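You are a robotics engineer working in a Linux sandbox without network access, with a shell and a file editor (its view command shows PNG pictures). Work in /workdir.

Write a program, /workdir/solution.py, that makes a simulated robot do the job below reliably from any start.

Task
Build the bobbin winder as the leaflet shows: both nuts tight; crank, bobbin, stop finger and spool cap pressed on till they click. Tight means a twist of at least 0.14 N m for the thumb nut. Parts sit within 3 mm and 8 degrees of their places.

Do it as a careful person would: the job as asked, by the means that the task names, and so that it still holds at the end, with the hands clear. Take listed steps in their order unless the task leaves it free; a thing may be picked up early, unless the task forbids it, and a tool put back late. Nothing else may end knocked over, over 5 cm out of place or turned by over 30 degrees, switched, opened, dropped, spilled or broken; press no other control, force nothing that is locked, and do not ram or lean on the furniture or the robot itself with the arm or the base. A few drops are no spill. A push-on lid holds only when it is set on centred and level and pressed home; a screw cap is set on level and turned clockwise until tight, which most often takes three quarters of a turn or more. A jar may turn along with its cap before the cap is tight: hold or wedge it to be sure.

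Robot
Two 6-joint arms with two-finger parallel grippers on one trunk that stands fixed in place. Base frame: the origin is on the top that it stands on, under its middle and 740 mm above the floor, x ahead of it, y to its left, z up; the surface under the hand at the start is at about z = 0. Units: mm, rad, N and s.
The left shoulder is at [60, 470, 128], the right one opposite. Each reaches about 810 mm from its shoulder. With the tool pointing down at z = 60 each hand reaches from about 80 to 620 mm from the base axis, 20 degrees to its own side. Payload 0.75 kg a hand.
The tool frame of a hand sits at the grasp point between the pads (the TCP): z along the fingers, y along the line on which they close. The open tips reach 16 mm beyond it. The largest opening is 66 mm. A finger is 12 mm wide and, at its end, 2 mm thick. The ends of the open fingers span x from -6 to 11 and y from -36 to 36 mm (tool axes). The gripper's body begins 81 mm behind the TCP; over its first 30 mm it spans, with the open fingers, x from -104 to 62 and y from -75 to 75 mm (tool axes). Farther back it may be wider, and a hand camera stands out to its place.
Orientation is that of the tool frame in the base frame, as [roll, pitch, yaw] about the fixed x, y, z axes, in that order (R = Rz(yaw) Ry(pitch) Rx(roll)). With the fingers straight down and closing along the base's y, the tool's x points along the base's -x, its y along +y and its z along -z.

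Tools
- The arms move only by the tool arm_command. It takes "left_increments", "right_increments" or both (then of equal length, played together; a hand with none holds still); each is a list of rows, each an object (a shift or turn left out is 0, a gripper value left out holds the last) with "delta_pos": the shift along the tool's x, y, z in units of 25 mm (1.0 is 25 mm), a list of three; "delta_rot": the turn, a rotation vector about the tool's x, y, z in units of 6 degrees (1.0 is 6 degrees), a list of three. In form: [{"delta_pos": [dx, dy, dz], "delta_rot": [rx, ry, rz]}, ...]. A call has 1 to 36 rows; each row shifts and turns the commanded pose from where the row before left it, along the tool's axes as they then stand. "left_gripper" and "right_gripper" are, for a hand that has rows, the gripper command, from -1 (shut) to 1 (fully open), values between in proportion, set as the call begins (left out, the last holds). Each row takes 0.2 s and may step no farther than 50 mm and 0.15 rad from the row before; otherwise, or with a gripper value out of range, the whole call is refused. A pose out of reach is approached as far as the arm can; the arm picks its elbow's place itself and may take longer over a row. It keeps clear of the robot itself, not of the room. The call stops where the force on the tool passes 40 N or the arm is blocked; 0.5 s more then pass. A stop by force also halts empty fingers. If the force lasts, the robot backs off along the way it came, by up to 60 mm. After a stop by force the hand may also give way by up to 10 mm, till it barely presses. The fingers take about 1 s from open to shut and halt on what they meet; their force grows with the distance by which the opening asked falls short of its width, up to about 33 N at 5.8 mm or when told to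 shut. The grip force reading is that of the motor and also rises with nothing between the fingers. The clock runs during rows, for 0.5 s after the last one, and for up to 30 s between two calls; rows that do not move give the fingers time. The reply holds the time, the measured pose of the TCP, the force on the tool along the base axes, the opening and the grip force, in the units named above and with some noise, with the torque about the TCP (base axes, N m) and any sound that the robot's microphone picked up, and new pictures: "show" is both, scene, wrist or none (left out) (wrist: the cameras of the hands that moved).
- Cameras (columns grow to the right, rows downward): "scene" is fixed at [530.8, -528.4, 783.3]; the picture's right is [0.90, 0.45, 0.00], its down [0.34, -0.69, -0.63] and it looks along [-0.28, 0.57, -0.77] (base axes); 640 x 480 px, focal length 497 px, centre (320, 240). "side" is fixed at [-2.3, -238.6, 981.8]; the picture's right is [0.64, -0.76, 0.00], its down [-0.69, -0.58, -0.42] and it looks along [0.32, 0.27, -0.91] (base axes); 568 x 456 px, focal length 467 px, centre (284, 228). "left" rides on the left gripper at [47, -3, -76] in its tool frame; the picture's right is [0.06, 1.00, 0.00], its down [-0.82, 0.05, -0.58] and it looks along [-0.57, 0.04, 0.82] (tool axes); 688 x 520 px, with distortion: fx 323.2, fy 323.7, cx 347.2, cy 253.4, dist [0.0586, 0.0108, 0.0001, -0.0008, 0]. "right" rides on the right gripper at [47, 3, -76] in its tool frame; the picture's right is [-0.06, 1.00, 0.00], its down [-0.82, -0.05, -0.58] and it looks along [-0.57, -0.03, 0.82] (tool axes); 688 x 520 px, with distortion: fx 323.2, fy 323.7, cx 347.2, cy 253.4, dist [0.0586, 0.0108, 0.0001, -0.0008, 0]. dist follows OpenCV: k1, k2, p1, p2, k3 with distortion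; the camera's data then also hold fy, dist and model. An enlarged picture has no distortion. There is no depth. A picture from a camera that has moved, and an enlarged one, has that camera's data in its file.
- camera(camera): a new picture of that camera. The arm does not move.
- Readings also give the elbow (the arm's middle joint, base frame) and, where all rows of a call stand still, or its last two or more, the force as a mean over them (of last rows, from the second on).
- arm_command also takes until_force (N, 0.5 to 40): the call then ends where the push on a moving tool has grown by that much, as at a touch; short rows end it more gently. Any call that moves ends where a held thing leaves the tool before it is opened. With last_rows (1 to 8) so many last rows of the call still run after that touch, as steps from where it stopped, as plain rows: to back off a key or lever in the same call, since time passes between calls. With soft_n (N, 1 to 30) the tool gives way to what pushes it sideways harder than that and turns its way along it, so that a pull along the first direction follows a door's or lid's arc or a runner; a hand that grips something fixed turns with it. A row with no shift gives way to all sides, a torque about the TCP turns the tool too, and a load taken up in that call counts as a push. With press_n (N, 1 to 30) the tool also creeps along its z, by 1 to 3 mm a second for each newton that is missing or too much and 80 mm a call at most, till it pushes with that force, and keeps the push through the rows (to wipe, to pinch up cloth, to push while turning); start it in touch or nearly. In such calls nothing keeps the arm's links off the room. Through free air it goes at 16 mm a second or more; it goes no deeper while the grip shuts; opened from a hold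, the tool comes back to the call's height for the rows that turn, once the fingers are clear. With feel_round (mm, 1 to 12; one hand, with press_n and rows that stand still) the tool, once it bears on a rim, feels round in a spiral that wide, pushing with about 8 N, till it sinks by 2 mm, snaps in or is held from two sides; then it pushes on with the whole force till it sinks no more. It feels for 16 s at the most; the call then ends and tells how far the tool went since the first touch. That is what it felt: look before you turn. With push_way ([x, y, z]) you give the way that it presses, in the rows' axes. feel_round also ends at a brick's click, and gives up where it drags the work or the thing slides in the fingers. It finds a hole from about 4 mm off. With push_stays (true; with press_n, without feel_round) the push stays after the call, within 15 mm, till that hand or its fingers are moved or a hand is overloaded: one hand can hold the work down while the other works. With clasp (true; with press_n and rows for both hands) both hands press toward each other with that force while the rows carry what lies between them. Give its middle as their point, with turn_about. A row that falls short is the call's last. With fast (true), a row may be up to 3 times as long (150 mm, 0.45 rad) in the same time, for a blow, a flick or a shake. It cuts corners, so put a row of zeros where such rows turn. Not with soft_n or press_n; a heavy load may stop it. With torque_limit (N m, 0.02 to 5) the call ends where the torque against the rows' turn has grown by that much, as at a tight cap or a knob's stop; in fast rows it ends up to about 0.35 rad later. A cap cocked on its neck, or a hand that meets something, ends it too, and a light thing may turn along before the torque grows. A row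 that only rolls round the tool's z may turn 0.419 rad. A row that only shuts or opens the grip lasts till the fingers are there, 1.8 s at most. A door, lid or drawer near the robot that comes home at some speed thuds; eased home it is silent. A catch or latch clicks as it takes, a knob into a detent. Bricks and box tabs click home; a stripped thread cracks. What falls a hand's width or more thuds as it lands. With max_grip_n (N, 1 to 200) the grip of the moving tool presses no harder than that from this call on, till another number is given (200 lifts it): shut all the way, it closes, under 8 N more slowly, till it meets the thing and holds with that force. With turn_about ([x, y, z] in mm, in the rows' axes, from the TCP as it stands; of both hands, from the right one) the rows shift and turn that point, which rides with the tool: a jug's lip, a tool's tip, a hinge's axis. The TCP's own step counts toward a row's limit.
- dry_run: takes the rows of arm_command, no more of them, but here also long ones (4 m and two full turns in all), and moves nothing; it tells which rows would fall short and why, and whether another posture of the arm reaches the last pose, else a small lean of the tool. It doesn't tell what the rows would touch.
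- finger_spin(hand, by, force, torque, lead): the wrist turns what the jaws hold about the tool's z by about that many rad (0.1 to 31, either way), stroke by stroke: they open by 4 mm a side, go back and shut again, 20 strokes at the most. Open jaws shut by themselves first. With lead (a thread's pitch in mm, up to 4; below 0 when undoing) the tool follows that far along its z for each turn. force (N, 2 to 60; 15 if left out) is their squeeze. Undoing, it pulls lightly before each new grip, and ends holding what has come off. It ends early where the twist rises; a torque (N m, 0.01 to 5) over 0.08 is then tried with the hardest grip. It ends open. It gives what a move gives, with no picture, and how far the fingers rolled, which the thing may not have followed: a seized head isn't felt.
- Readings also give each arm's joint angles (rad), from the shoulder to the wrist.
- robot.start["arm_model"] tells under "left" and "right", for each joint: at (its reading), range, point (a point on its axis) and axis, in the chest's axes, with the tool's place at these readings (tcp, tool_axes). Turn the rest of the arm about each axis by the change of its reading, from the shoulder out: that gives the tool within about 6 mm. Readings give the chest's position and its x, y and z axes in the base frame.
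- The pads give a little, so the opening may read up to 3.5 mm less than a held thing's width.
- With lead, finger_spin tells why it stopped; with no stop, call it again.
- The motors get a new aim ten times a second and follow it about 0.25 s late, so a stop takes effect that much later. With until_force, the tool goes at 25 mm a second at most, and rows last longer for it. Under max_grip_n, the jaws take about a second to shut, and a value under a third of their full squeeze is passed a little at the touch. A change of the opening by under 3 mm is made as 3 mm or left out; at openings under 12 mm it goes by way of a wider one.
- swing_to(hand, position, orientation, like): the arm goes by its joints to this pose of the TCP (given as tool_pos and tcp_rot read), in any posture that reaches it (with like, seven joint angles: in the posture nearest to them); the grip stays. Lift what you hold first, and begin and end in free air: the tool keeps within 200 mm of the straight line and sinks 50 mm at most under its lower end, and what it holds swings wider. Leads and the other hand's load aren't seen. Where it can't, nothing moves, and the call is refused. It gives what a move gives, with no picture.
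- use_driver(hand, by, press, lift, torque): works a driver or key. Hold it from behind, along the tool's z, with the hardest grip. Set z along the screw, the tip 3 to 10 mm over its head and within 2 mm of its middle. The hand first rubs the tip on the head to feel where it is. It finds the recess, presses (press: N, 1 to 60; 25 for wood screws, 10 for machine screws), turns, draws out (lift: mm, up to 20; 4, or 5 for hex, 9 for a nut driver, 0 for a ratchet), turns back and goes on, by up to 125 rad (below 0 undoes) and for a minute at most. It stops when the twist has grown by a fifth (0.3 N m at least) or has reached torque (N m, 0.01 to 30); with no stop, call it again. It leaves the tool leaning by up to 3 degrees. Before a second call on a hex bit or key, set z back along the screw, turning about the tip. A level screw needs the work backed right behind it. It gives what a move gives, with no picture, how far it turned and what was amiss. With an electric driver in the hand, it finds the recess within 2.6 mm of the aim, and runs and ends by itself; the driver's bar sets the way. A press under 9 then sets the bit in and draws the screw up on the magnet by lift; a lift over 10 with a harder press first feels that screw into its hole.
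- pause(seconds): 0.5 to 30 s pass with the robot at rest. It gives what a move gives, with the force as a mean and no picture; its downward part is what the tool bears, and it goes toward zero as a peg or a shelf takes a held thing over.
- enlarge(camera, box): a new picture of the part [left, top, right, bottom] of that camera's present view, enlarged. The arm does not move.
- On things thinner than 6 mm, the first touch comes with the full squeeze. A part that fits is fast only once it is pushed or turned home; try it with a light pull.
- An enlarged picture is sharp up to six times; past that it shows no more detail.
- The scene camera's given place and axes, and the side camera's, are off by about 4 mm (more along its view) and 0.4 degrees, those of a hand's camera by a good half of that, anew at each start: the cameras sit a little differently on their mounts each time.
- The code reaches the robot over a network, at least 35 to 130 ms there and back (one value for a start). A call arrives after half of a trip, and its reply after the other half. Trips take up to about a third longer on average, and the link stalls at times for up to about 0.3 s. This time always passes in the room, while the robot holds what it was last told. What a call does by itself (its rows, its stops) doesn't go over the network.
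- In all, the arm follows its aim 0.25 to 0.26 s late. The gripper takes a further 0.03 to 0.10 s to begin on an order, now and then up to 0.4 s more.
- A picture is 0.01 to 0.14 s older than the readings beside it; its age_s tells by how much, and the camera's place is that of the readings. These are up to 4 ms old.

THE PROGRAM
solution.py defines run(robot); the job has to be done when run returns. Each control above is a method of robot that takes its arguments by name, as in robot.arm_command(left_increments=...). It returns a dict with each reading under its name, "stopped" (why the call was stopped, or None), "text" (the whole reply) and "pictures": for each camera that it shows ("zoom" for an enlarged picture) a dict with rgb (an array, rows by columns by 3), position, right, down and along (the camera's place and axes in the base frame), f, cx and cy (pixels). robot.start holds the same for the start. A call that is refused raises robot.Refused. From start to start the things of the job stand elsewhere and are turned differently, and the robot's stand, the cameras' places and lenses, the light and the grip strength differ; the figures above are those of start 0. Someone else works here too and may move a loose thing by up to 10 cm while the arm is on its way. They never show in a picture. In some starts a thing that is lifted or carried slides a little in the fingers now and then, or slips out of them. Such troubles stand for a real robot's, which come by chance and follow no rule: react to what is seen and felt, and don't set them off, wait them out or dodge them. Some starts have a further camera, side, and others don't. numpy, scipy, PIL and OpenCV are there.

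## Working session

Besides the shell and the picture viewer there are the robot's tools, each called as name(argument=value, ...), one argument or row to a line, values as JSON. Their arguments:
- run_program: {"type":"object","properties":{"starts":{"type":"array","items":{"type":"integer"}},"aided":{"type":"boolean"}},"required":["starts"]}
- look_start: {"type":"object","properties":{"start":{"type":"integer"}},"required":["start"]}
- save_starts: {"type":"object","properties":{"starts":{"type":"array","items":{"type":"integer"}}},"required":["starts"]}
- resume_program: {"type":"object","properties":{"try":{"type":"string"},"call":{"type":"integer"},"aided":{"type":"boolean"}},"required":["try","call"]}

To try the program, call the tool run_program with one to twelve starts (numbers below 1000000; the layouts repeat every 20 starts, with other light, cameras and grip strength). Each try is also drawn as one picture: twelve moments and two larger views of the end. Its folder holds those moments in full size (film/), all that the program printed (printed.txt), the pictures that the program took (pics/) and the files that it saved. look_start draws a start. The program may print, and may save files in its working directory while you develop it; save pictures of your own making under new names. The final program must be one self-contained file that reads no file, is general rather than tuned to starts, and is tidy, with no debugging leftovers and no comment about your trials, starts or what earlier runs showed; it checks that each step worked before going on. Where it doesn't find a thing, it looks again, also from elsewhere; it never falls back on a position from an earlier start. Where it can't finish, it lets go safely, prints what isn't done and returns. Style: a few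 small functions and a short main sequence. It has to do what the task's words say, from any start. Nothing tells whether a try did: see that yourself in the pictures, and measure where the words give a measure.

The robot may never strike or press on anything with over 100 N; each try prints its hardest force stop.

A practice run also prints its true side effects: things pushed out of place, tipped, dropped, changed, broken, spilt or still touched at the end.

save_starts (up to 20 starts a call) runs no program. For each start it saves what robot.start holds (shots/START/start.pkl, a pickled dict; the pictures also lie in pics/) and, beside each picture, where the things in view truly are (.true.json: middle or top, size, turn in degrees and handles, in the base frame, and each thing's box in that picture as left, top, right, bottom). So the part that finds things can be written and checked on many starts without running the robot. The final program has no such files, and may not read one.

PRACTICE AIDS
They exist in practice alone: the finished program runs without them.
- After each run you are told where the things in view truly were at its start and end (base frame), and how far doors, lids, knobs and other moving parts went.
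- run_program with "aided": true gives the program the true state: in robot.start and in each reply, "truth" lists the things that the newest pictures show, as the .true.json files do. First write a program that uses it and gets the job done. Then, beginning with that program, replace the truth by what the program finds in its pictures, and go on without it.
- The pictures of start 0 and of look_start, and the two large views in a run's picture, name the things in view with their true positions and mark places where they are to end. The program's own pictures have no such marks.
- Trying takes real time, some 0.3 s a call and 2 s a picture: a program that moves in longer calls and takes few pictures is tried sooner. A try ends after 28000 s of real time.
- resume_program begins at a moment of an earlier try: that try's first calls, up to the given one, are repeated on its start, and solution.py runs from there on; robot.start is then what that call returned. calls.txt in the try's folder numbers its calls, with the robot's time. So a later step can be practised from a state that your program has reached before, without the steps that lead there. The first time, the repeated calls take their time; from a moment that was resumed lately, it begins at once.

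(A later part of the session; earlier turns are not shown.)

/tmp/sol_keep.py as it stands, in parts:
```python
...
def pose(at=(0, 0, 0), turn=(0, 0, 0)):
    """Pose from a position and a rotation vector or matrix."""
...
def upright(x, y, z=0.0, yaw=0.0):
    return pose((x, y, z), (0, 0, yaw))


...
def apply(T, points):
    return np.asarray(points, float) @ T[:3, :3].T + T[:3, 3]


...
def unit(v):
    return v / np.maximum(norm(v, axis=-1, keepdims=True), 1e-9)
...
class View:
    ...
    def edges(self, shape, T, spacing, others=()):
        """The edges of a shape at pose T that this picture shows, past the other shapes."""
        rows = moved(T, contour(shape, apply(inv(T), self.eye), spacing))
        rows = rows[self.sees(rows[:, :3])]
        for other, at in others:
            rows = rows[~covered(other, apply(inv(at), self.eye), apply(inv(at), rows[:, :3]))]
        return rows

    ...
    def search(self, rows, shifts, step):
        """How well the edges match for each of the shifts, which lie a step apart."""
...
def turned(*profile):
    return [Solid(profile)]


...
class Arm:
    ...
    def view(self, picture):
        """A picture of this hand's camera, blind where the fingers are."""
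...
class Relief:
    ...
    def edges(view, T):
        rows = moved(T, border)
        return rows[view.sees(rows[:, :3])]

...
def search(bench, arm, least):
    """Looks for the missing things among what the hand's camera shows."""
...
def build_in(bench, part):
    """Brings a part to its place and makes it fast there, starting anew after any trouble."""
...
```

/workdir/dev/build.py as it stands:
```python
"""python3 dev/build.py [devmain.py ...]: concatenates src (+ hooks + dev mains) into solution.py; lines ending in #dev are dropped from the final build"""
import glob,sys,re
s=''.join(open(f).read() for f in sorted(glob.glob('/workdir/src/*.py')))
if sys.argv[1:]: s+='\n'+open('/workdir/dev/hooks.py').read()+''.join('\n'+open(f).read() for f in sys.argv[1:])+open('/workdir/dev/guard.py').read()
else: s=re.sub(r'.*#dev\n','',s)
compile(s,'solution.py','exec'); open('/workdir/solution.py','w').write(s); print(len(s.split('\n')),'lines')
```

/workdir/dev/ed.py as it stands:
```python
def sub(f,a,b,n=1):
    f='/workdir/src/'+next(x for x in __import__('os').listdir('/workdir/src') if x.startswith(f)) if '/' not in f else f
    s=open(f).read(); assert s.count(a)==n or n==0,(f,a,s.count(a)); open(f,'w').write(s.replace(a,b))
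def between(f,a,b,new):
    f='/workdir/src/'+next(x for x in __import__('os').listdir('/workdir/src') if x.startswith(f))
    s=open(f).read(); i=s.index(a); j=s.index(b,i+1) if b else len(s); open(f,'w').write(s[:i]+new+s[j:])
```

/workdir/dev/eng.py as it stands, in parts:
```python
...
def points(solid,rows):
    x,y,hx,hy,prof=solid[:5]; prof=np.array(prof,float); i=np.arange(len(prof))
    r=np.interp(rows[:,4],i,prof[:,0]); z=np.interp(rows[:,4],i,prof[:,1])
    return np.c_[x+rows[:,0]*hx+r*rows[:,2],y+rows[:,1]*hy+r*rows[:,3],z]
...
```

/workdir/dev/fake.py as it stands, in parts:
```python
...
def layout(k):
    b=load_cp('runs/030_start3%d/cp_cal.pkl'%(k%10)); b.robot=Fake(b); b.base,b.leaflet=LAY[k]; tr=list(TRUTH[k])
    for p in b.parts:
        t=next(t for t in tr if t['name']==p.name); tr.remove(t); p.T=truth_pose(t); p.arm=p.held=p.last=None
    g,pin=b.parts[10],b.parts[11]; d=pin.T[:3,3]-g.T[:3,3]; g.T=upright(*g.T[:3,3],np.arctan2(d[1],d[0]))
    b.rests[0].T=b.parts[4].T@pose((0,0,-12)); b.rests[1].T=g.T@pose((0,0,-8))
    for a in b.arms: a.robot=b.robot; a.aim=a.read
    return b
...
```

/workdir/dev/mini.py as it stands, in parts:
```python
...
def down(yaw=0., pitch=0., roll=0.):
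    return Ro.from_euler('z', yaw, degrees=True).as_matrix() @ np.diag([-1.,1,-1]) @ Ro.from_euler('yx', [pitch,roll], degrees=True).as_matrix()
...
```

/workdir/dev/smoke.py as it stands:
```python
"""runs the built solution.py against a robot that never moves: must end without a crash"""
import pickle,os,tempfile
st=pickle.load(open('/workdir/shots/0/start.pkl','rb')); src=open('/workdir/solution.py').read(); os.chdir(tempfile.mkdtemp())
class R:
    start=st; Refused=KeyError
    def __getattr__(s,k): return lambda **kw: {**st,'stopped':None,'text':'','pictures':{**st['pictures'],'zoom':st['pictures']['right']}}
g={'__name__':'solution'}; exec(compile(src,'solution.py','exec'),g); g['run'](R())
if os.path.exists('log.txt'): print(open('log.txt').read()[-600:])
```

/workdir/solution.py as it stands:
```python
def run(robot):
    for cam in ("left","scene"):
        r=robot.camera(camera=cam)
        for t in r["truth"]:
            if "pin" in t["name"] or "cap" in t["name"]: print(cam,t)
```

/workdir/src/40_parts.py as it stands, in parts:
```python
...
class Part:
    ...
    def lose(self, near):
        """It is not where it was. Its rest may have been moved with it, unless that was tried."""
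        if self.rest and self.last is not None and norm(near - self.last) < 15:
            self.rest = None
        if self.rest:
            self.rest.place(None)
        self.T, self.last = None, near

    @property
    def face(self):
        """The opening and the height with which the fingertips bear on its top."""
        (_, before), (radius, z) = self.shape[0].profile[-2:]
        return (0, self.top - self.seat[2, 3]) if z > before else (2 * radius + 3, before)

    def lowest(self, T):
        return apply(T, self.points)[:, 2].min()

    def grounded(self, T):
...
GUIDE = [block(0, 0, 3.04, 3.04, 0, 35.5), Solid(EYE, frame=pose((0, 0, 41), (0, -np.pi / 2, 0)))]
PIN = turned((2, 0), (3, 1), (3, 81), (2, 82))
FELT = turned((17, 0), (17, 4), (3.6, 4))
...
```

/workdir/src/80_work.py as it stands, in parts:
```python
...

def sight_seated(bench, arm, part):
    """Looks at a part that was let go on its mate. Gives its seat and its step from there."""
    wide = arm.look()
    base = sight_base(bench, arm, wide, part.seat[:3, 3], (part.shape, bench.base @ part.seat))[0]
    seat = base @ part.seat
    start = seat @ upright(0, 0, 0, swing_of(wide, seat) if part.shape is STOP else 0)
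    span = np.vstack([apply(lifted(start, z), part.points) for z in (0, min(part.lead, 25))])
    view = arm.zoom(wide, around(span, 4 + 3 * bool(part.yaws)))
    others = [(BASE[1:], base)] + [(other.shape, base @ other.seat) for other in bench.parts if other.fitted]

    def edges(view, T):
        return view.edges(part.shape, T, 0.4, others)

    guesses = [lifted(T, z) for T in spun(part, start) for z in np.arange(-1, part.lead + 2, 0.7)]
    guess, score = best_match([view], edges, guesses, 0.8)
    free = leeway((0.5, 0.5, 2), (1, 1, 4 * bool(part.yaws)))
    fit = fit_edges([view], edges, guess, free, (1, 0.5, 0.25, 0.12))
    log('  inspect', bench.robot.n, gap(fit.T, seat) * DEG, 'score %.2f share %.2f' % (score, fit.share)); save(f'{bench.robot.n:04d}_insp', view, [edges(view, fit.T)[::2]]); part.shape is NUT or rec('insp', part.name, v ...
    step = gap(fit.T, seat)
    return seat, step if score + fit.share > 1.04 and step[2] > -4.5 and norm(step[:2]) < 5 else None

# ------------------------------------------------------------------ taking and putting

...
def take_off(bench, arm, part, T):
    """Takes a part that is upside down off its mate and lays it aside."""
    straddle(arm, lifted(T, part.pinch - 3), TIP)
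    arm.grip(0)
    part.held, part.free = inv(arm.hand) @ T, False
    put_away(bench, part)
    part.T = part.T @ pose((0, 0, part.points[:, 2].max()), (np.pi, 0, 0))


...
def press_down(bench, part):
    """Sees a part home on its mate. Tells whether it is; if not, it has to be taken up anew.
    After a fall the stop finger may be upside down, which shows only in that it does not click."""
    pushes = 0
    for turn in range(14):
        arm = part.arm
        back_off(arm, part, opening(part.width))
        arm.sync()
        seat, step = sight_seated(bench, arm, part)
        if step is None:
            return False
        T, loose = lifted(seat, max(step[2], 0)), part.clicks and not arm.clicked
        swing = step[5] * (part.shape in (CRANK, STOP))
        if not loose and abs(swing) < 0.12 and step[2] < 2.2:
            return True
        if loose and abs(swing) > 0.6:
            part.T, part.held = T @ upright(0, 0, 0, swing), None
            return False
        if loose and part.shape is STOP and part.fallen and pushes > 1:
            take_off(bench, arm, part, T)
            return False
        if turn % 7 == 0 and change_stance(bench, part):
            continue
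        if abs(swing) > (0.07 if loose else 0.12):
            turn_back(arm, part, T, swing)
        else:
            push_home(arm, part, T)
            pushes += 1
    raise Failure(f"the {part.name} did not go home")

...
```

```bash
cd /workdir; export OMP_NUM_THREADS=1; python3 - <<'E'
exec(open('dev/ed.py').read())
sub('40',"PIN = turned((2, 0), (3, 1), (3, 81), (2, 82))","PIN = turned((2, 0), (3, 1), (3, 80.5), (2, 82))")
sub('40','''    @property
    def lying(self):''','''    def reversed(self, T):
        """The pose in which it takes the same room as at T, but upside down."""
        return T @ pose((0, 0, self.points[:, 2].max()), (np.pi, 0, 0))

    @property
    def lying(self):''')
sub('80','''def sight_seated(bench, arm, part):''','''def shows_foot(view, T):
    """Whether the pin at T is upside down: its foot has a sharp edge, while its top is smooth."""
    rows = view.edges(turned((3, 80), (3, 81)), T, 0.2)
    near = rows[(rows[:, :2] - apply(T, 81 * UP)[:2]) @ unit((view.eye - T[:3, 3])[:2]) > 1.5]
    return len(near) > 8 and view.search(near, np.outer((-0.15, 0, 0.15), UP), 0.15).max() > 0.5


def sight_seated(bench, arm, part):''')
sub('80','''    step = gap(fit.T, seat)
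    return seat, step if''','''    step = gap(fit.T, seat)
    if part.shape is PIN and part.fallen and shows_foot(view, fit.T):
        step[3] = np.pi
    return seat, step if''')
sub('80',"    part.T = part.T @ pose((0, 0, part.points[:, 2].max()), (np.pi, 0, 0))\n","    part.T = part.reversed(part.T)\n")
sub('80','''        if not loose and abs(swing) < 0.12 and step[2] < 2.2:
            return True
        if loose and abs(swing) > 0.6:
            part.T, part.held = T @ upright(0, 0, 0, swing), None
            return False
        if loose and part.shape is STOP and part.fallen and pushes > 1:
''','''        if step[3] > 3 or loose and abs(swing) > 0.6:
            part.T, part.held = part.reversed(T) if step[3] > 3 else T @ upright(0, 0, 0, swing), None
            return False
        if not loose and abs(swing) < 0.12 and step[2] < 2.2:
            return True
        if loose and part.shape in (STOP, BOBBIN) and part.fallen and pushes > 1:
''')
sub('80','''    After a fall the stop finger may be upside down, which shows only in that it does not click."""''',
 '''    After a fall, the stop finger or the bobbin may be upside down: then it does not click."""''')
E
cat > dev/m_pin.py <<'E'
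_restore=restore
def restore(robot,path):
    b=_restore(robot,path); p=b.parts[11]
    p.fitted=False; p.fallen=True; p.free=True; p.arm=b.arms[1]; p.held=inv(p.arm.hand)@b.base@p.seat; return b
E
echo /workdir/runs/053_start106/cp_11.pkl > dev/resume.txt; python3 dev/build.py dev/m_pin.py; python3 -W ignore dev/smoke.py | tail -3
cat > /tmp/t.py <<'E'
__name__='x'
exec(open('dev/fake.py').read())
for k in range(0,20,2):
  for i in (11,7):
    b=layout(k)
    for p in b.parts[:i]: p.fitted=True; p.rest=None
    p=b.parts[i]; p.rest=None; p.touched=True
    p.T=p.reversed(b.base@p.seat if i==11 else p.T); print(k,p.name)
    try: build_in(b,p)
    except Failure as e: print('FAIL',e)
E
python3 -W ignore /tmp/t.py 2>&1 | cut -c1-130
```

```text
2083 lines
FAILED 24 the base was not found
END 0.0

0 spool pin
    PLAN spool pin right 0 [ 80.   -60.     2.97] yaw 75 225 lean 137
    PLAN spool pin right 22 [ 120.   -160.      2.97] yaw 45 345 lean 90
    PLAN spool pin right 45 seated yaw 165 240 lean 43
0 bobbin
    PLAN bobbin right 0 [80.   20.   10.34] yaw 316 196 lean 137
    PLAN bobbin right 21 [ 140.   -120.     10.34] yaw 16 286 lean 109
    PLAN bobbin right 42 [100.  -60.   -0.2] yaw 106 240 lean 43
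2 spool pin
    PLAN spool pin right 0 [320.   -60.     2.77] yaw 1 91 lean 137
    PLAN spool pin left 21 seated yaw 271 15 lean 43
2 bobbin
    PLAN bobbin right 0 [ 140.   -100.     10.22] yaw 84 84 lean 137
    PLAN bobbin right 21 [ 140.   -160.     10.22] yaw 84 354 lean 90
    PLAN bobbin right 42 [ 140.  -160.    -0.2] yaw 174 300 lean 43
4 spool pin
    PLAN spool pin right 0 [300.   -80.     2.97] yaw 75 105 lean 137
    PLAN spool pin right 21 seated yaw 105 240 lean 43
4 bobbin
    PLAN bobbin left 0 [300.   220.    10.34] yaw 294 114 lean 137
    PLAN bobbin left 21 [240.   180.    10.34] yaw 294 204 lean 90
    PLAN bobbin left 42 [240.  180.   -0.2] yaw 24 150 lean 43
6 spool pin
    PLAN spool pin right 0 [320.   -40.     2.97] yaw 75 285 lean 137
    PLAN spool pin right 21 [ 260.   -100.      2.97] yaw 105 315 lean 90
    PLAN spool pin right 42 seated yaw 135 180 lean 43
6 bobbin
    PLAN bobbin left 0 [240.   220.    10.35] yaw 5 185 lean 137
    PLAN bobbin left 21 [220.  220.   -0.2] yaw 185 75 lean 43
8 spool pin
    PLAN spool pin right 0 [60.   80.    2.77] yaw 90 0 lean 137
    PLAN spool pin right 21 [ 220.   -140.      2.77] yaw 180 90 lean 109
    PLAN spool pin right 42 [ 200.   -180.      2.77] yaw 90 30 lean 90
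    PLAN spool pin right 63 seated yaw 210 0 lean 43
8 bobbin
    PLAN bobbin left 0 [220.     0.    10.35] yaw 279 219 lean 137
    PLAN bobbin right 21 [220.   -20.    10.35] yaw 39 189 lean 90
    PLAN bobbin right 44 [220.  -40.   -0.2] yaw 189 315 lean 43
10 spool pin
    PLAN spool pin right 0 [80.   60.    2.97] yaw 75 315 lean 137
    PLAN spool pin left 21 seated yaw 315 345 lean 43
10 bobbin
    PLAN bobbin right 0 [120.    20.    10.34] yaw 87 297 lean 137
    PLAN bobbin right 21 [120.    40.    10.34] yaw 117 357 lean 90
    PLAN bobbin right 42 [120.   20.   -0.2] yaw 177 300 lean 43
12 spool pin
    PLAN spool pin right 0 [160.   -60.     2.97] yaw 60 120 lean 137
    PLAN spool pin right 21 [  60.   -100.      2.97] yaw 120 210 lean 90
    PLAN spool pin right 42 seated yaw 210 330 lean 43
12 bobbin
    PLAN bobbin right 0 [180.   -20.    10.34] yaw 333 33 lean 137
    PLAN bobbin right 21 [180.   -40.    10.34] yaw 33 123 lean 90
    PLAN bobbin right 42 [180.  -60.   -0.2] yaw 123 300 lean 43
14 spool pin
    PLAN spool pin right 0 [260.   -60.     2.97] yaw 75 285 lean 137
    PLAN spool pin right 21 [260.   -60.     2.97] yaw 105 285 lean 90
    PLAN spool pin right 42 seated yaw 105 240 lean 43
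14 bobbin
    PLAN bobbin right 0 [260.   -80.    10.22] yaw 52 292 lean 137
    PLAN bobbin right 21 [ 260.   -100.     10.22] yaw 112 22 lean 90
    PLAN bobbin right 42 [260.  -60.   -0.2] yaw 202 300 lean 43
16 spool pin
    PLAN spool pin right 0 [120.   -40.     2.97] yaw 75 315 lean 137
    PLAN spool pin right 21 [140.   -60.     2.97] yaw 135 345 lean 109
    PLAN spool pin right 42 seated yaw 165 240 lean 43
16 bobbin
    PLAN bobbin left 0 [300.   200.    10.34] yaw 253 163 lean 137
    PLAN bobbin left 21 [300.   200.    10.34] yaw 343 193 lean 90
    PLAN bobbin left 42 [300.  200.   -0.2] yaw 193 330 lean 43
18 spool pin
    PLAN spool pin right 0 [ 60.   -60.     2.97] yaw 74 224 lean 137
    PLAN spool pin right 22 [ 100.   -160.      2.97] yaw 44 344 lean 72
    PLAN spool pin right 45 seated yaw 164 240 lean 43
18 bobbin
    PLAN bobbin left 0 [300.   220.    10.29] yaw 43 43 lean 137
    PLAN bobbin left 21 [280.   220.    10.29] yaw 43 13 lean 90
    PLAN bobbin left 42 [260.  220.   -0.2] yaw 193 15 lean 43
```

```bash
cd /workdir && ls && cat dev/resume.txt && cat dev/m_pin.py && wc -l src/* && ls runs | tail -5
```

```text
dev
pics
runs
shots
solution.py
src
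start0
/workdir/runs/053_start106/cp_11.pkl
_restore=restore
def restore(robot,path):
    b=_restore(robot,path); p=b.parts[11]
    p.fitted=False; p.fallen=True; p.free=True; p.arm=b.arms[1]; p.held=inv(p.arm.hand)@b.base@p.seat; return b
   11 src/00_head.py
   64 src/10_geom.py
  126 src/20_shapes.py
  154 src/30_view.py
  155 src/40_parts.py
  322 src/50_arm.py
   98 src/55_bench.py
  128 src/60_calib.py
  183 src/70_plan.py
  244 src/75_find.py
  525 src/80_work.py
 2010 total
051_start98
051_start99
052_start107
053_start106
054_start106
```

```bash
cd /workdir && cat src/80_work.py
```

```text
# ------------------------------------------------------------------ measuring closely


class Bench:
    """The robot, and what is known of the things on the table."""

    def __init__(self, robot):
        self.robot, self.arms = robot, [Arm(robot, side) for side in ("right", "left")]
        self.parts, self.base, self.leaflet = kit(), None, None
        plate, guide, pin, felt = (self.parts[k] for k in (4, 10, 11, 12))
        self.rests = [Rest("bridge rest", PLATE_REST, (plate, 0, 12)),
                      Rest("pin rest", PIN_REST, (pin, 52.3, 8), (guide, 0, 8), (felt, -52.3, 18))]

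    def things(self, *without):
        """Everything that stands in the way, as pairs of shape and pose."""
        parts = [(part.shape, self.base @ part.seat if part.fitted else part.T)
                 for part in self.parts if part not in without and (part.fitted or part.T is not None)]
        rests = [(rest.shape, rest.T) for rest in self.rests if rest.T is not None]
        return [(FIXTURES, np.eye(4)), (LEAFLET, self.leaflet), (BASE, self.base), *rests, *parts]

    def ground(self, *without):
        """The relief of what loose parts may lie on."""
        loose = [part for part in self.parts if not part.fitted and part.shape is not PLATE]
        return Relief(self.things(*loose, *without)[2:], -2)


def spun(part, T):
    """The poses that a part at T may take by rolling between the pads."""
    yaws = np.linspace(-0.6, 0.6, 31) if part.shape in (CRANK, STOP) else [0]
    return [nudged(T, np.r_[0, 0, 0, yaw * T[:3, 2]], apply(T, part.hold.point)) for yaw in yaws]


def sight_part(bench, arm, part):
    """Measures closely where a part lies under the hand. Its rest, if it has one, shows the way."""
    view = arm.zoom(arm.look(), around(apply(part.T, part.points), 12))
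    turns = np.linspace(-3, 3, 7) / norm(part.points, axis=1).max() if part.yaws or askew(part.T) else [0]
    guesses, reach = [nudged(part.T, np.r_[0, 0, z, 0, 0, turn]) for z in (-3, 0, 3) for turn in turns], 12
    if part.rest:
        laden, guesses = part.rest.laden(), [T @ inv(part.T) @ part.rest.T for T in guesses]
        part.rest.place(best_match([view], lambda view, T: view.edges(laden, T, 0.5), guesses, reach)[0])
        guesses, reach = [lifted(part.T, z) for z in (-1.5, 0, 1.5)], 2.4
    others = [thing for thing in bench.things(part)[3:] if norm(thing[1][:2, 3] - part.T[:2, 3]) < 70]

    def edges(view, T):
        return view.edges(part.shape, T, 0.5, others)

    T, score = best_match([view], edges, guesses, reach)
    tilt = 3 if abs(part.T[2, 2]) < 0.999 and part.stands_alone else 0.5
    free = leeway(2, (tilt, tilt, 3 * (len(turns) > 1 or tilt > 1)))
    fit = fit_edges([view], edges, T, free, (1, 0.5, 0.25, 0.12))
    log('  seen', bench.robot.n, gap(fit.T, part.T) * DEG, 'score %.2f share %.2f' % (score, fit.share)); save(f'{bench.robot.n:04d}_seen', view, [edges(view, fit.T)[::2]]); rec('seen', part.name, view, fit.T)  #dev
    if score + fit.share < 0.88:
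        part.lose(part.T[:3, 3])
        raise Trouble(f"the {part.name} is not where it was")
    part.T = fit.T


def sight_held(arm, part, wide):
    """Measures the part's pose in the hand afresh: it may have slid or swung between the pads."""
    T, axes, pinch = arm.hand @ part.held, arm.hand[:3, :3], apply(arm.hand, TIP - (0, 0, 5))
    view = arm.zoom(wide, around(apply(T, part.points), 2 + 5 * bool(part.yaws)))

    def edges(view, T):
        return view.edges(part.shape, T, 0.4)

    T = best_match([view], edges, spun(part, T), 1.5 * (part.shape in (CRANK, STOP)), 0.5)[0]
    swings = [nudged(T, np.r_[0, 0, 0, turn * axes[:, 1]], pinch) for turn in np.linspace(-0.64, 0.64, 17)]
    free = np.kron(np.eye(2), axes) @ leeway((1, 0.5, 0.7), 1.5 if part.yaws else (0.5, 1.5, 0))
    kept, slid = (fit_edges([view], edges, guess, free, (1, 0.5, 0.25, 0.12), pinch)
                  for guess in (T, best_match([view], edges, swings, 7, 0.6, axes.T[::2])[0]))
    fit = slid if slid.share > kept.share + 0.04 and slid.count > 0.95 * kept.count else kept
    log('  held', arm.robot.n, gap(inv(arm.hand) @ fit.T, part.held) * DEG, 'tilt %.1f share %.2f %.2f' % (tilt_of(fit.T) * 57.3, kept.share, slid.share), 'pinch', apply(inv(arm.hand) @ fit.T, part.hold.point)); save(f'{arm.robot.n:04d}_held', view, [edges(view, fit.T)[::2]]); rec('held', part.name, view, fit.T, hand=arm.hand, guess=T)  #dev
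    part.held = inv(arm.hand) @ fit.T


def base_edges(bench, *hiding):
    """The edges of the base and what is fitted to it, as a function of view and pose."""
    shapes = [(BASE, np.eye(4))] + [(part.shape, part.seat) for part in bench.parts if part.fitted]

    def edges(view, T):
        placed = [(shape, T @ seat) for shape, seat in shapes]
        solid = [*hiding, (BASE[1:], placed[0][1])] + placed[1:]
        return np.vstack([view.edges(shape, at, 0.7, [s for s in solid if s[1] is not at])
                          for shape, at in placed])
    return edges


def sight_base(bench, arm, wide, spot, *hiding):
    """The base's pose as this hand's camera sees it round a spot in the base's frame."""
    spot, edges = apply(bench.base, spot), base_edges(bench, *hiding)
    box = np.array([(x, y, z) for x in (-32, 32) for y in (-32, 32) for z in (-25, 0)])
    view = arm.zoom(wide, spot + box)
    fit = fit_edges([view, wide], edges, bench.base, leeway(3, 0.5), (2, 1, 0.5, 0.25, 0.15), spot)
    if fit.share < 0.58:
        turns = [nudged(bench.base, np.r_[0, 0, 0, 0, 0, turn], spot) for turn in np.linspace(-0.1, 0.1, 9)]
        guess = best_match([wide], edges, turns, 16, 1)[0]
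        fit = max(fit, fit_edges([view, wide], edges, guess, leeway(3, 0.5), (1, 0.5, 0.25, 0.15), spot),
                  key=lambda fit: fit.share)
    log('  base', bench.robot.n, np.r_[apply(fit.T @ inv(bench.base), spot) - spot, gap(fit.T, bench.base)[3:]] * DEG, 'share %.2f' % fit.share); save(f'{bench.robot.n:04d}_base', view, [edges(view, fit.T)[::2]])  #dev
    if fit.share < 0.45:
        arm.rise(100, 20)
        found = first_sight(arm, edges, 0.56)[1].T
        bench.base = upright(*found[:2, 3], 0, yaw_of(found))
        raise Trouble("the base is not where it was")
    shift = spot - apply(fit.T @ inv(bench.base), spot)
    bench.base = nudged(bench.base, np.r_[-shift[:2], 0, 0, 0, wrap(yaw_of(fit.T) - yaw_of(bench.base))], spot)
    return fit.T, view


def sight_mate(bench, part, base, view, *hiding):
    """How far the tip of a loose shaft or pin that the part goes on stands off its place."""
    below = [other for other in bench.parts if other.fitted and norm((other.seat - part.seat)[:2, 3]) < 1]
    mate = max(below, key=lambda other: other.top, default=None)
    if mate is None:
        return np.eye(4)
    T = base @ mate.seat

    def edges(view, at):
        rows = view.edges(mate.shape, at, 0.2, hiding)
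        return rows[rows[:, 2] > T[2, 3] + mate.points[:, 2].max() - 10]

    guess = best_match([view], edges, [T], 4 if mate.shape is PIN else 1, 0.25)[0]
    fit = fit_edges([view], edges, guess, leeway((1, 1, 0.1)), (0.5, 0.25, 0.12))
    log('  mate', mate.name, gap(fit.T, T)[:3], 'share %.2f' % fit.share); save(f'{bench.robot.n:04d}_mate', view, [edges(view, fit.T)[::2]])  #dev
    return fit.T @ inv(T) if fit.share > 0.5 else np.eye(4)


def swing_of(view, T):
    """Roughly how far the blue arm of the stop finger is swung from where it points at T."""
    yaws = np.arange(-np.pi, np.pi, 0.05)
    points = apply(T, [[(r * np.cos(yaw), r * np.sin(yaw), 10) for r in range(12, 23, 2)] for yaw in yaws])
    _, green, blue = np.moveaxis(view.sample(view.rgb + 10, view.pixels(points)), -1, 0)
    blue = (np.log(blue / green) * view.sees(points)).mean(1)
    return np.angle(1 + (blue > max(blue.max() - 0.1, 0.15)) @ np.exp(1j * yaws))


def shows_foot(view, T):
    """Whether the pin at T is upside down: its foot has a sharp edge, while its top is smooth."""
    rows = view.edges(turned((3, 80), (3, 81)), T, 0.2)
    near = rows[(rows[:, :2] - apply(T, 81 * UP)[:2]) @ unit((view.eye - T[:3, 3])[:2]) > 1.5]
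    return len(near) > 8 and view.search(near, np.outer((-0.15, 0, 0.15), UP), 0.15).max() > 0.5


def sight_seated(bench, arm, part):
    """Looks at a part that was let go on its mate. Gives its seat and its step from there."""
    wide = arm.look()
    base = sight_base(bench, arm, wide, part.seat[:3, 3], (part.shape, bench.base @ part.seat))[0]
    seat = base @ part.seat
    start = seat @ upright(0, 0, 0, swing_of(wide, seat) if part.shape is STOP else 0)
    span = np.vstack([apply(lifted(start, z), part.points) for z in (0, min(part.lead, 25))])
    view = arm.zoom(wide, around(span, 4 + 3 * bool(part.yaws)))
    others = [(BASE[1:], base)] + [(other.shape, base @ other.seat) for other in bench.parts if other.fitted]

    def edges(view, T):
        return view.edges(part.shape, T, 0.4, others)

    guesses = [lifted(T, z) for T in spun(part, start) for z in np.arange(-1, part.lead + 2, 0.7)]
    guess, score = best_match([view], edges, guesses, 0.8)
    free = leeway((0.5, 0.5, 2), (1, 1, 4 * bool(part.yaws)))
    fit = fit_edges([view], edges, guess, free, (1, 0.5, 0.25, 0.12))
    log('  inspect', bench.robot.n, gap(fit.T, seat) * DEG, 'score %.2f share %.2f' % (score, fit.share)); save(f'{bench.robot.n:04d}_insp', view, [edges(view, fit.T)[::2]]); part.shape is NUT or rec('insp', part.name, view, fit.T, seat=seat)  #dev
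    step = gap(fit.T, seat)
    if part.shape is PIN and part.fallen and shows_foot(view, fit.T):
        step[3] = np.pi
    return seat, step if score + fit.share > 1.04 and step[2] > -4.5 and norm(step[:2]) < 5 else None

# ------------------------------------------------------------------ taking and putting


def pick(bench, part, plan):
    """Takes a part up."""
    arm = plan.arm
    make_way(bench, arm)
    arm.grip(opening(part.hold.width, part.hold.cramped))
    tips = apply(part.T @ plan.grasp, TIP)[2]
    rise = max(apply(part.T, part.points)[:, 2].max() - tips + 12, 30)
    travel(arm, lifted(part.T @ plan.grasp, rise), bench.things())
    sight_part(bench, arm, part)
    T, part.touched = part.T @ plan.grasp, True
    arm.go(lifted(T, rise - 6), lifted(T, 14), pace=8)
    arm.hover(T, TIP, 6, 0.9)
    arm.sink(T[2, 3], firmest=3)
    arm.rest()
    if norm(arm.tips - apply(T, TIP)) > 6:
        raise Trouble(f"the fingers did not get to the {part.name}")
    arm.grip(0, part.force)
    log('  grasp', gap(arm.hand, T) * DEG, 'width', arm.width)  #dev
    if not holding(arm, part):
        raise Trouble(f"the fingers missed the {part.name}")
    held = inv(arm.hand) @ part.T
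    part.held, part.rest = pose((0, -apply(held @ plan.grasp, TIP)[1], 0)) @ held, None
    arm.rise(22, 5)


def holding(arm, part):
    return -4 < arm.width - part.hold.width < 1.5


def in_hand(part):
    return part.held is not None and not part.free and holding(part.arm, part)


def set_down(bench, part, plan):
    """Puts the held part on the free place that the plan names."""
    arm, width = plan.arm, part.hold.width
    travel(arm, lifted(plan.goal @ inv(part.held), 25), bench.things(part), apply(part.held, part.points))
    sight_held(arm, part, arm.look())
    T = plan.goal @ inv(part.held)
    arm.hover(T, TIP, 6, 2)
    arm.sink(T[2, 3] - 5, firmest=3.5)
    log('  set down', gap(arm.hand @ part.held, plan.goal) * DEG, arm.force)  #dev
    placed = pose(gap(arm.hand @ part.held, plan.goal)[:3] * (1, 1, 0)) @ plan.goal
    if tilt_of(placed) < 0.8:
        placed = upright(*placed[:2, 3], 0, yaw_of(placed))
    arm.rest()
    arm.grip(opening(width))
    part.T, part.held, part.moves = placed, None, part.moves + 1


def put_away(bench, part):
    """Stands a part that the hand still holds on the table."""
    part.arm.rise(25, 4)
    part.arm.sync()
    plan = standing_plan(bench, part, part.arm, inv(part.held), Room(bench, part), 6)
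    if plan is None:
        raise Failure(f"there is no place to put the {part.name} down")
    set_down(bench, part, plan)


def line_up(bench, part, plan):
    """Carries the part to where the camera sees both it and its seat, then over the seat. Gives
    the hand's pose with the part seated."""
    arm, things, load = plan.arm, bench.things(part), apply(part.held, part.points)
    T = lifted(bench.base @ plan.goal @ inv(part.held), part.lead + 12)
    aside = min(norm(part.points[:, :2], axis=1).max(), 27) + 8
    beside = pose(-aside * unit(T[:3, 0] * (1, 1, 0))) @ T
    points = apply(beside, np.vstack([load, hand_cloud(arm.width)]))
    beside = within_reach(arm, lifted(beside, max(Relief(things, 6).depth(points) + 8, 0)))
    travel(arm, beside, things, load)
    wide = arm.look()
    sight_held(arm, part, wide)
    hiding = part.shape, arm.hand @ part.held
    base, view = sight_base(bench, arm, wide, (*part.seat[:2, 3], part.entry), hiding)
    seated = sight_mate(bench, part, base, view, hiding) @ base @ plan.goal @ inv(part.held)
    arm.go(lifted(seated, max(beside[2, 3] - seated[2, 3], part.lead + 14)), pace=8)
    return seated


def engage(arm, part, seated, feel):
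    """Starts the part on its mate, if asked feeling for it, and tells whether it went on."""
    entry, foot = lifted(seated, part.lead), part.held[:3, 3]
    def st(tag): log('  ', tag, arm.robot.n, np.r_[apply(arm.hand, foot) - apply(entry, foot), gap(arm.hand, entry)[3:]] * DEG, 'F', arm.force, 'w', arm.width)  #dev
    engage.st = st  #dev
    arm.hover(entry, foot, 5, 0.45)
    went = arm.sink(entry[2, 3] - 4.5, 1.8)
    st('engage %s' % went)  #dev
    if feel and not went:
        arm.send([arm.aim], may_stop=True, press_n=5, feel_round=3, push_way=(-arm.hand[2, :3]).tolist())
        went = arm.hand[2, 3] < entry[2, 3] - 2.7
        st('felt %s' % went)  #dev
    return went


def slide_down(arm, part, seated):
    """Takes the started part down its mate, and tells whether it kept on it."""
    if part.shape is NUT:
        arm.rest()
        arm.roll(WIND - arm.wrist, 0.2, torque_limit=0.05)
    else:
        arm.go(lifted(seated, -1), pace=4, free=False)
        engage.st('down lead %.1f' % part.lead)  #dev
    return norm(gap(arm.hand @ part.held, seated @ part.held)[:2]) < 4


def put_on(bench, part, plan):
    """Gets the held part onto its mate, down as far as it goes, and lets it go."""
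    arm = plan.arm
    arm.clicked = False
    for attempt in range(6):
        seated = line_up(bench, part, plan)
        if engage(arm, part, seated, attempt >= 2) and slide_down(arm, part, seated):
            break
        arm.rise(max(seated[2, 3] + part.lead - arm.hand[2, 3], 0) + 14, 4)
        arm.sync()
    else:
        raise Trouble(f"the {part.name} would not go on")
    arm.rest()
    arm.grip(part.width + 6 if part.shape is NUT else opening(part.width))
    part.free = True

# ------------------------------------------------------------------ making fast


def straddle(arm, T, point):
    """Brings the hand down, turned as it is, till one of its points is at the origin of T."""
    goal = pose(T[:3, 3] - apply(arm.hand, point)) @ arm.hand
    arm.go(lifted(goal, max(arm.hand[2, 3] - goal[2, 3], 14)), lifted(goal, 14), pace=8)
    arm.hover(goal, point, 5, 0.7)
    arm.sink(goal[2, 3], firmest=3)


def grip_nut(arm, part, T, offset, force):
    """Takes hold of the nut at T, with its axis so far off the middle of the pads."""
    level = hand_at((0, 0, 0), yaw_of(arm.hand) + np.pi)
    arm.go(pose(arm.hand[:3, 3], level[:3, :3]))
    straddle(arm, lifted(T, 5.7), TIP - (offset, 0, 0))
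    arm.grip(0, force)
    if not holding(arm, part):
        raise Trouble("the fingers missed the nut")
    arm.rest()


def tighten(arm):
    """Turns slowly on till the pads slip, and gives the twist that it reached."""
    twists = []
    for _ in range(6):
        arm.roll(0.07, 0.025)
        twists.append(arm.twist)
    log('   tighten', arm.robot.n, twists, arm.width)  #dev
    arm.roll(-0.015)
    return sorted(twists)[-2]


def back_off(arm, part, width):
    """Lets go of a part on its mate and rises to where the camera sees it."""
    if abs(arm.width - part.width) < 3:
        arm.grip(width)
    arm.rise(part.top + 27 - arm.tips[2])
    if arm.width < part.width:
        arm.grip(width)


def screw_down(bench, part):
    """Runs a nut down by strokes of the wrist and tightens it. Tells whether it is on its stud."""
    arm, stalls, proofs = part.arm, 0, 0
    for _ in range(24):
        back_off(arm, part, part.width + 6)
        arm.roll((0 if stalls else -WIND) - arm.wrist)
        arm.sync()
        seat, step = sight_seated(bench, arm, part)
        if step is None or proofs >= 2:
            return step is not None
        height, T = step[2], lifted(seat, max(step[2] - 1, 0))
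        if stalls and height < min(2 + 0.8 * stalls, 4.4):
            grip_nut(arm, part, T, 0, 200)
            twist = tighten(arm)
            proofs += sum(twist > level for level in TIGHT)
            stalls *= twist > 0.13
        else:
            grip_nut(arm, part, T, 1.7, 15)
            stopped = arm.roll(WIND - arm.wrist, 0.2, torque_limit=0.05 if height < 2.7 else 0.1)
            stalls = stalls + 1 if stopped and height < 4.4 else 0
            log('   stroke', arm.robot.n, apply(arm.hand, (1.0, 0, 16.2)) - T[:3, 3], 'q6 %.2f' % arm.wrist, arm.force, arm.twist, arm.width, stopped)  #dev
    raise Failure(f"the {part.name} did not get tight")


def turn_back(arm, part, T, angle):
    """Turns a part that sits askew on its mate."""
    straddle(arm, lifted(T, part.pinch - 3), TIP)
    arm.grip(0, 15)
    arm.go(nudged(arm.hand, np.r_[0, 0, 0, -angle * UP], T[:3, 3]), free=False)
    log('   turned back', arm.robot.n, angle * 57.3, arm.width, arm.twist)  #dev
    arm.rest()


def push_home(arm, part, T):
    """Presses the part at T down with the tips of the half shut fingers."""
    width, top = part.face
    arm.grip(width)
    straddle(arm, lifted(T, top), TIP + (np.clip(-30 * arm.hand[2, 0], -4, 4), 0, 0))
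    arm.press(36 if part.clicks else 12)
    arm.rest()


def take_off(bench, arm, part, T):
    """Takes a part that is upside down off its mate and lays it aside."""
    straddle(arm, lifted(T, part.pinch - 3), TIP)
    arm.grip(0)
    part.held, part.free = inv(arm.hand) @ T, False
    put_away(bench, part)
    part.T = part.reversed(part.T)


def change_stance(bench, part):
    """Brings either hand upright over a part on its mate, if it can work there much more easily
    than the hand as it stands. Tells whether it did."""
    room, seat = Room(bench, part), bench.base @ part.seat
    now = pose(apply(seat, (0, 0, part.pinch)) - part.arm.tips) @ part.arm.hand
    stances = [hand_at((0, 0, part.pinch), yaw) for yaw in part.yaws or ALL_WAYS[::2]]
    cost, stance, arm = min(((*room.take(arm, seat, stances), arm) for arm in bench.arms), key=lambda way: way[0])
    log('   stance %.1f' % (room.cost(part.arm, now) + 8 * (np.pi - tilt_of(now))), 'best %.1f' % cost, arm.side)  #dev
    if cost + 1 >= min(room.cost(part.arm, now) + 8 * (np.pi - tilt_of(now)), 8):
        return False
    arm.clicked, part.T, part.free = part.arm.clicked, lifted(seat, part.lead), True
    make_way(bench, arm)
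    part.arm = arm
    arm.grip(opening(part.width))
    travel(arm, lifted(seat @ stance, part.top + 22 - seat[2, 3] - part.pinch), bench.things())
    log('   changed stance', arm.robot.n)  #dev
    return True


def press_down(bench, part):
    """Sees a part home on its mate. Tells whether it is; if not, it has to be taken up anew.
    After a fall, the stop finger or the bobbin may be upside down: then it does not click."""
    pushes = 0
    for turn in range(14):
        arm = part.arm
        back_off(arm, part, opening(part.width))
        arm.sync()
        seat, step = sight_seated(bench, arm, part)
        if step is None:
            return False
        T, loose = lifted(seat, max(step[2], 0)), part.clicks and not arm.clicked
        swing = step[5] * (part.shape in (CRANK, STOP))
        if step[3] > 3 or loose and abs(swing) > 0.6:
            part.T, part.held = part.reversed(T) if step[3] > 3 else T @ upright(0, 0, 0, swing), None
            return False
        if not loose and abs(swing) < 0.12 and step[2] < 2.2:
            return True
        if loose and part.shape in (STOP, BOBBIN) and part.fallen and pushes > 1:
            take_off(bench, arm, part, T)
            return False
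        if turn % 7 == 0 and change_stance(bench, part):
            continue
        if abs(swing) > (0.07 if loose else 0.12):
            turn_back(arm, part, T, swing)
        else:
            push_home(arm, part, T)
            pushes += 1
    raise Failure(f"the {part.name} did not go home")

# ------------------------------------------------------------------ the job


def fetch(bench, part):
    """Takes the part to its mate, or to a place from which it can be taken there."""
    find(bench, part)
    part.misses.append(middle_of(part.shape, part.T))
    plan = choose_plan(bench, part)
    log('PLAN', part.name, plan.arm.side, bench.robot.n, 'seated' if plan.seated else plan.goal[:3, 3], 'yaw %.0f %.0f lean %.0f' % ((yaw_of(part.T @ plan.grasp) * 57.3 + 180) % 360, (yaw_of(plan.goal @ plan.grasp) * 57.3 + 180) % 360, 180 - tilt_of(plan.grasp) * 57.3))  #dev
    part.plan, part.arm, part.free = plan, plan.arm, False
    pick(bench, part, plan)
    part.misses.pop()
    (put_on if plan.seated else set_down)(bench, part, plan)


def follow_up(bench, part):
    """Sees to a part that the hand has let go, missed or lost."""
    tips = part.arm.tips
    part.arm.rest()
    if part.held is not None and norm((bench.base @ part.seat @ inv(part.held) @ pose(TIP))[:2, 3] - tips[:2]) < 40:
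        part.fitted = (screw_down if part.shape is NUT else press_down)(bench, part)
    if not part.fitted:
        part.arm.grip(max(part.arm.width, opening(part.width)))
        part.arm.rise(40)
        if part.held is not None:
            part.fallen = True
            part.lose(tips)
    part.arm = part.held = None


def build_in(bench, part):
    """Brings a part to its place and makes it fast there, starting anew after any trouble."""
    for _ in range(24):
        try:
            if part.arm is None:
                fetch(bench, part)
            elif not in_hand(part):
                follow_up(bench, part)
            elif part.plan.seated and not part.stands_alone and part.setbacks < 4:
                put_on(bench, part, part.plan)
            else:
                put_away(bench, part)
        except Trouble as trouble:
            print(f"{part.name}: {trouble}")
            part.setbacks += 1
            log('TROUBLE', bench.robot.n, trouble, part.arm and (part.arm.tips, part.arm.width))  #dev
        if part.fitted:
            return
    raise Failure(f"the {part.name} could not be fitted")


def withdraw(bench, arm):
    """Lets go of what the hand holds and takes it clear of the work."""
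    for part in bench.parts:
        if part.arm is arm and in_hand(part):
            put_away(bench, part)
    if not arm.parked:
        arm.rest()
        arm.grip(min(arm.width + 10, 66))
        arm.rise(40)
        park(arm, UNKNOWN if bench.base is None else bench.things() + UNKNOWN)


def build(bench):
    if bench.base is not None: return [build_in(bench, part) or checkpoint(bench, str(k)) for k, part in enumerate(bench.parts) if not part.fitted]  #dev
    for arm in bench.arms:
        park(arm)
    bench.base, bench.leaflet = calibrate(bench.arms)
    survey(bench)
    checkpoint(bench, 'found')  #dev
    for part in bench.parts:
        build_in(bench, part)
        checkpoint(bench, str(bench.parts.index(part)))  #dev


def attempt(step, bench, *arguments):
    try:
        step(bench, *arguments)
    except (Trouble, Failure, bench.robot.Refused) as reason:
        print("Stopped:", reason)
        log('FAILED', bench.robot.n, reason)  #dev


def run(robot):
    robot = Counted(robot); again = resumed(robot); Bench = (lambda r: again) if again else globals()['Bench']  #dev
    bench = Bench(robot)
    attempt(build, bench)
    for arm in bench.arms:
        attempt(withdraw, bench, arm)
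    left = [part.name for part in bench.parts if not part.fitted]
    print("Not fitted: " + ", ".join(left) if left else "The bobbin winder is built.")
    log('END', robot.clock)  #dev
```

```bash
cd /workdir && ls runs/054_start106 | head -30; cat runs/054_start106/log.txt | tail -40; cat runs/054_start106/printed.txt | tail; ls -la runs/054_start106 | head; tail -3 runs/053_start106/calls.txt; grep -n "cp_\|checkpoint" runs/053_start106/log.txt
```

```text
calls.txt
film
film.png
pics
printed.txt
solution.py
left {'name': 'spindle', 'centre': [151.0, -8.0, 41.0], 'size': [18.0, 18.0, 45.0], 'yaw': -149.0, 'tilt': 0, 'foot_top_z': [18.0, 63.0]}
left {'name': 'spool pin', 'centre': [182.0, 63.0, 57.0], 'size': [6.0, 6.0, 82.0], 'yaw': 28.0, 'tilt': 180, 'foot_top_z': [16.0, 98.0]}
left {'name': 'spool cap', 'centre': [373.0, 104.0, 6.0], 'size': [32.0, 32.0, 12.0], 'yaw': -149.0, 'tilt': 0, 'foot_top_z': [0.0, 12.0]}
left {'name': 'pin rest', 'centre': [300.0, 128.0, 13.0], 'size': [150.0, 44.0, 26.0], 'yaw': -86.0, 'tilt': 0, 'foot_top_z': [0.0, 26.0]}
scene {'name': 'spindle', 'centre': [151.0, -8.0, 41.0], 'size': [18.0, 18.0, 45.0], 'yaw': -149.0, 'tilt': 0, 'foot_top_z': [18.0, 63.0]}
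scene {'name': 'spool pin', 'centre': [182.0, 63.0, 57.0], 'size': [6.0, 6.0, 82.0], 'yaw': 28.0, 'tilt': 180, 'foot_top_z': [16.0, 98.0]}
scene {'name': 'spool cap', 'centre': [373.0, 104.0, 6.0], 'size': [32.0, 32.0, 12.0], 'yaw': -149.0, 'tilt': 0, 'foot_top_z': [0.0, 12.0]}
scene {'name': 'pin rest', 'centre': [300.0, 128.0, 13.0], 'size': [150.0, 44.0, 26.0], 'yaw': -86.0, 'tilt': 0, 'foot_top_z': [0.0, 26.0]}
total 724
drwxr-xr-x   4 agent agent   4096 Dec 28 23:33 .
drwxr-xr-x 167 agent agent   4096 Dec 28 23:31 ..
-rw-r--r--   1 agent agent  25070 Jan  1  1970 calls.txt
drwxr-xr-x   2 agent agent   4096 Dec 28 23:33 film
-rw-r--r--   1 agent agent 687251 Jan  1  1970 film.png
drwxr-xr-x   2 agent agent   4096 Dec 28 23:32 pics
-rw-r--r--   1 agent agent   1112 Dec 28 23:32 printed.txt
-rw-r--r--   1 agent agent    183 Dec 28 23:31 solution.py
1456 2288.8 s arm_command
1457 2289.7 s swing_to
1458 2293.5 s arm_commandcat: runs/054_start106/log.txt: No such file or directory
```

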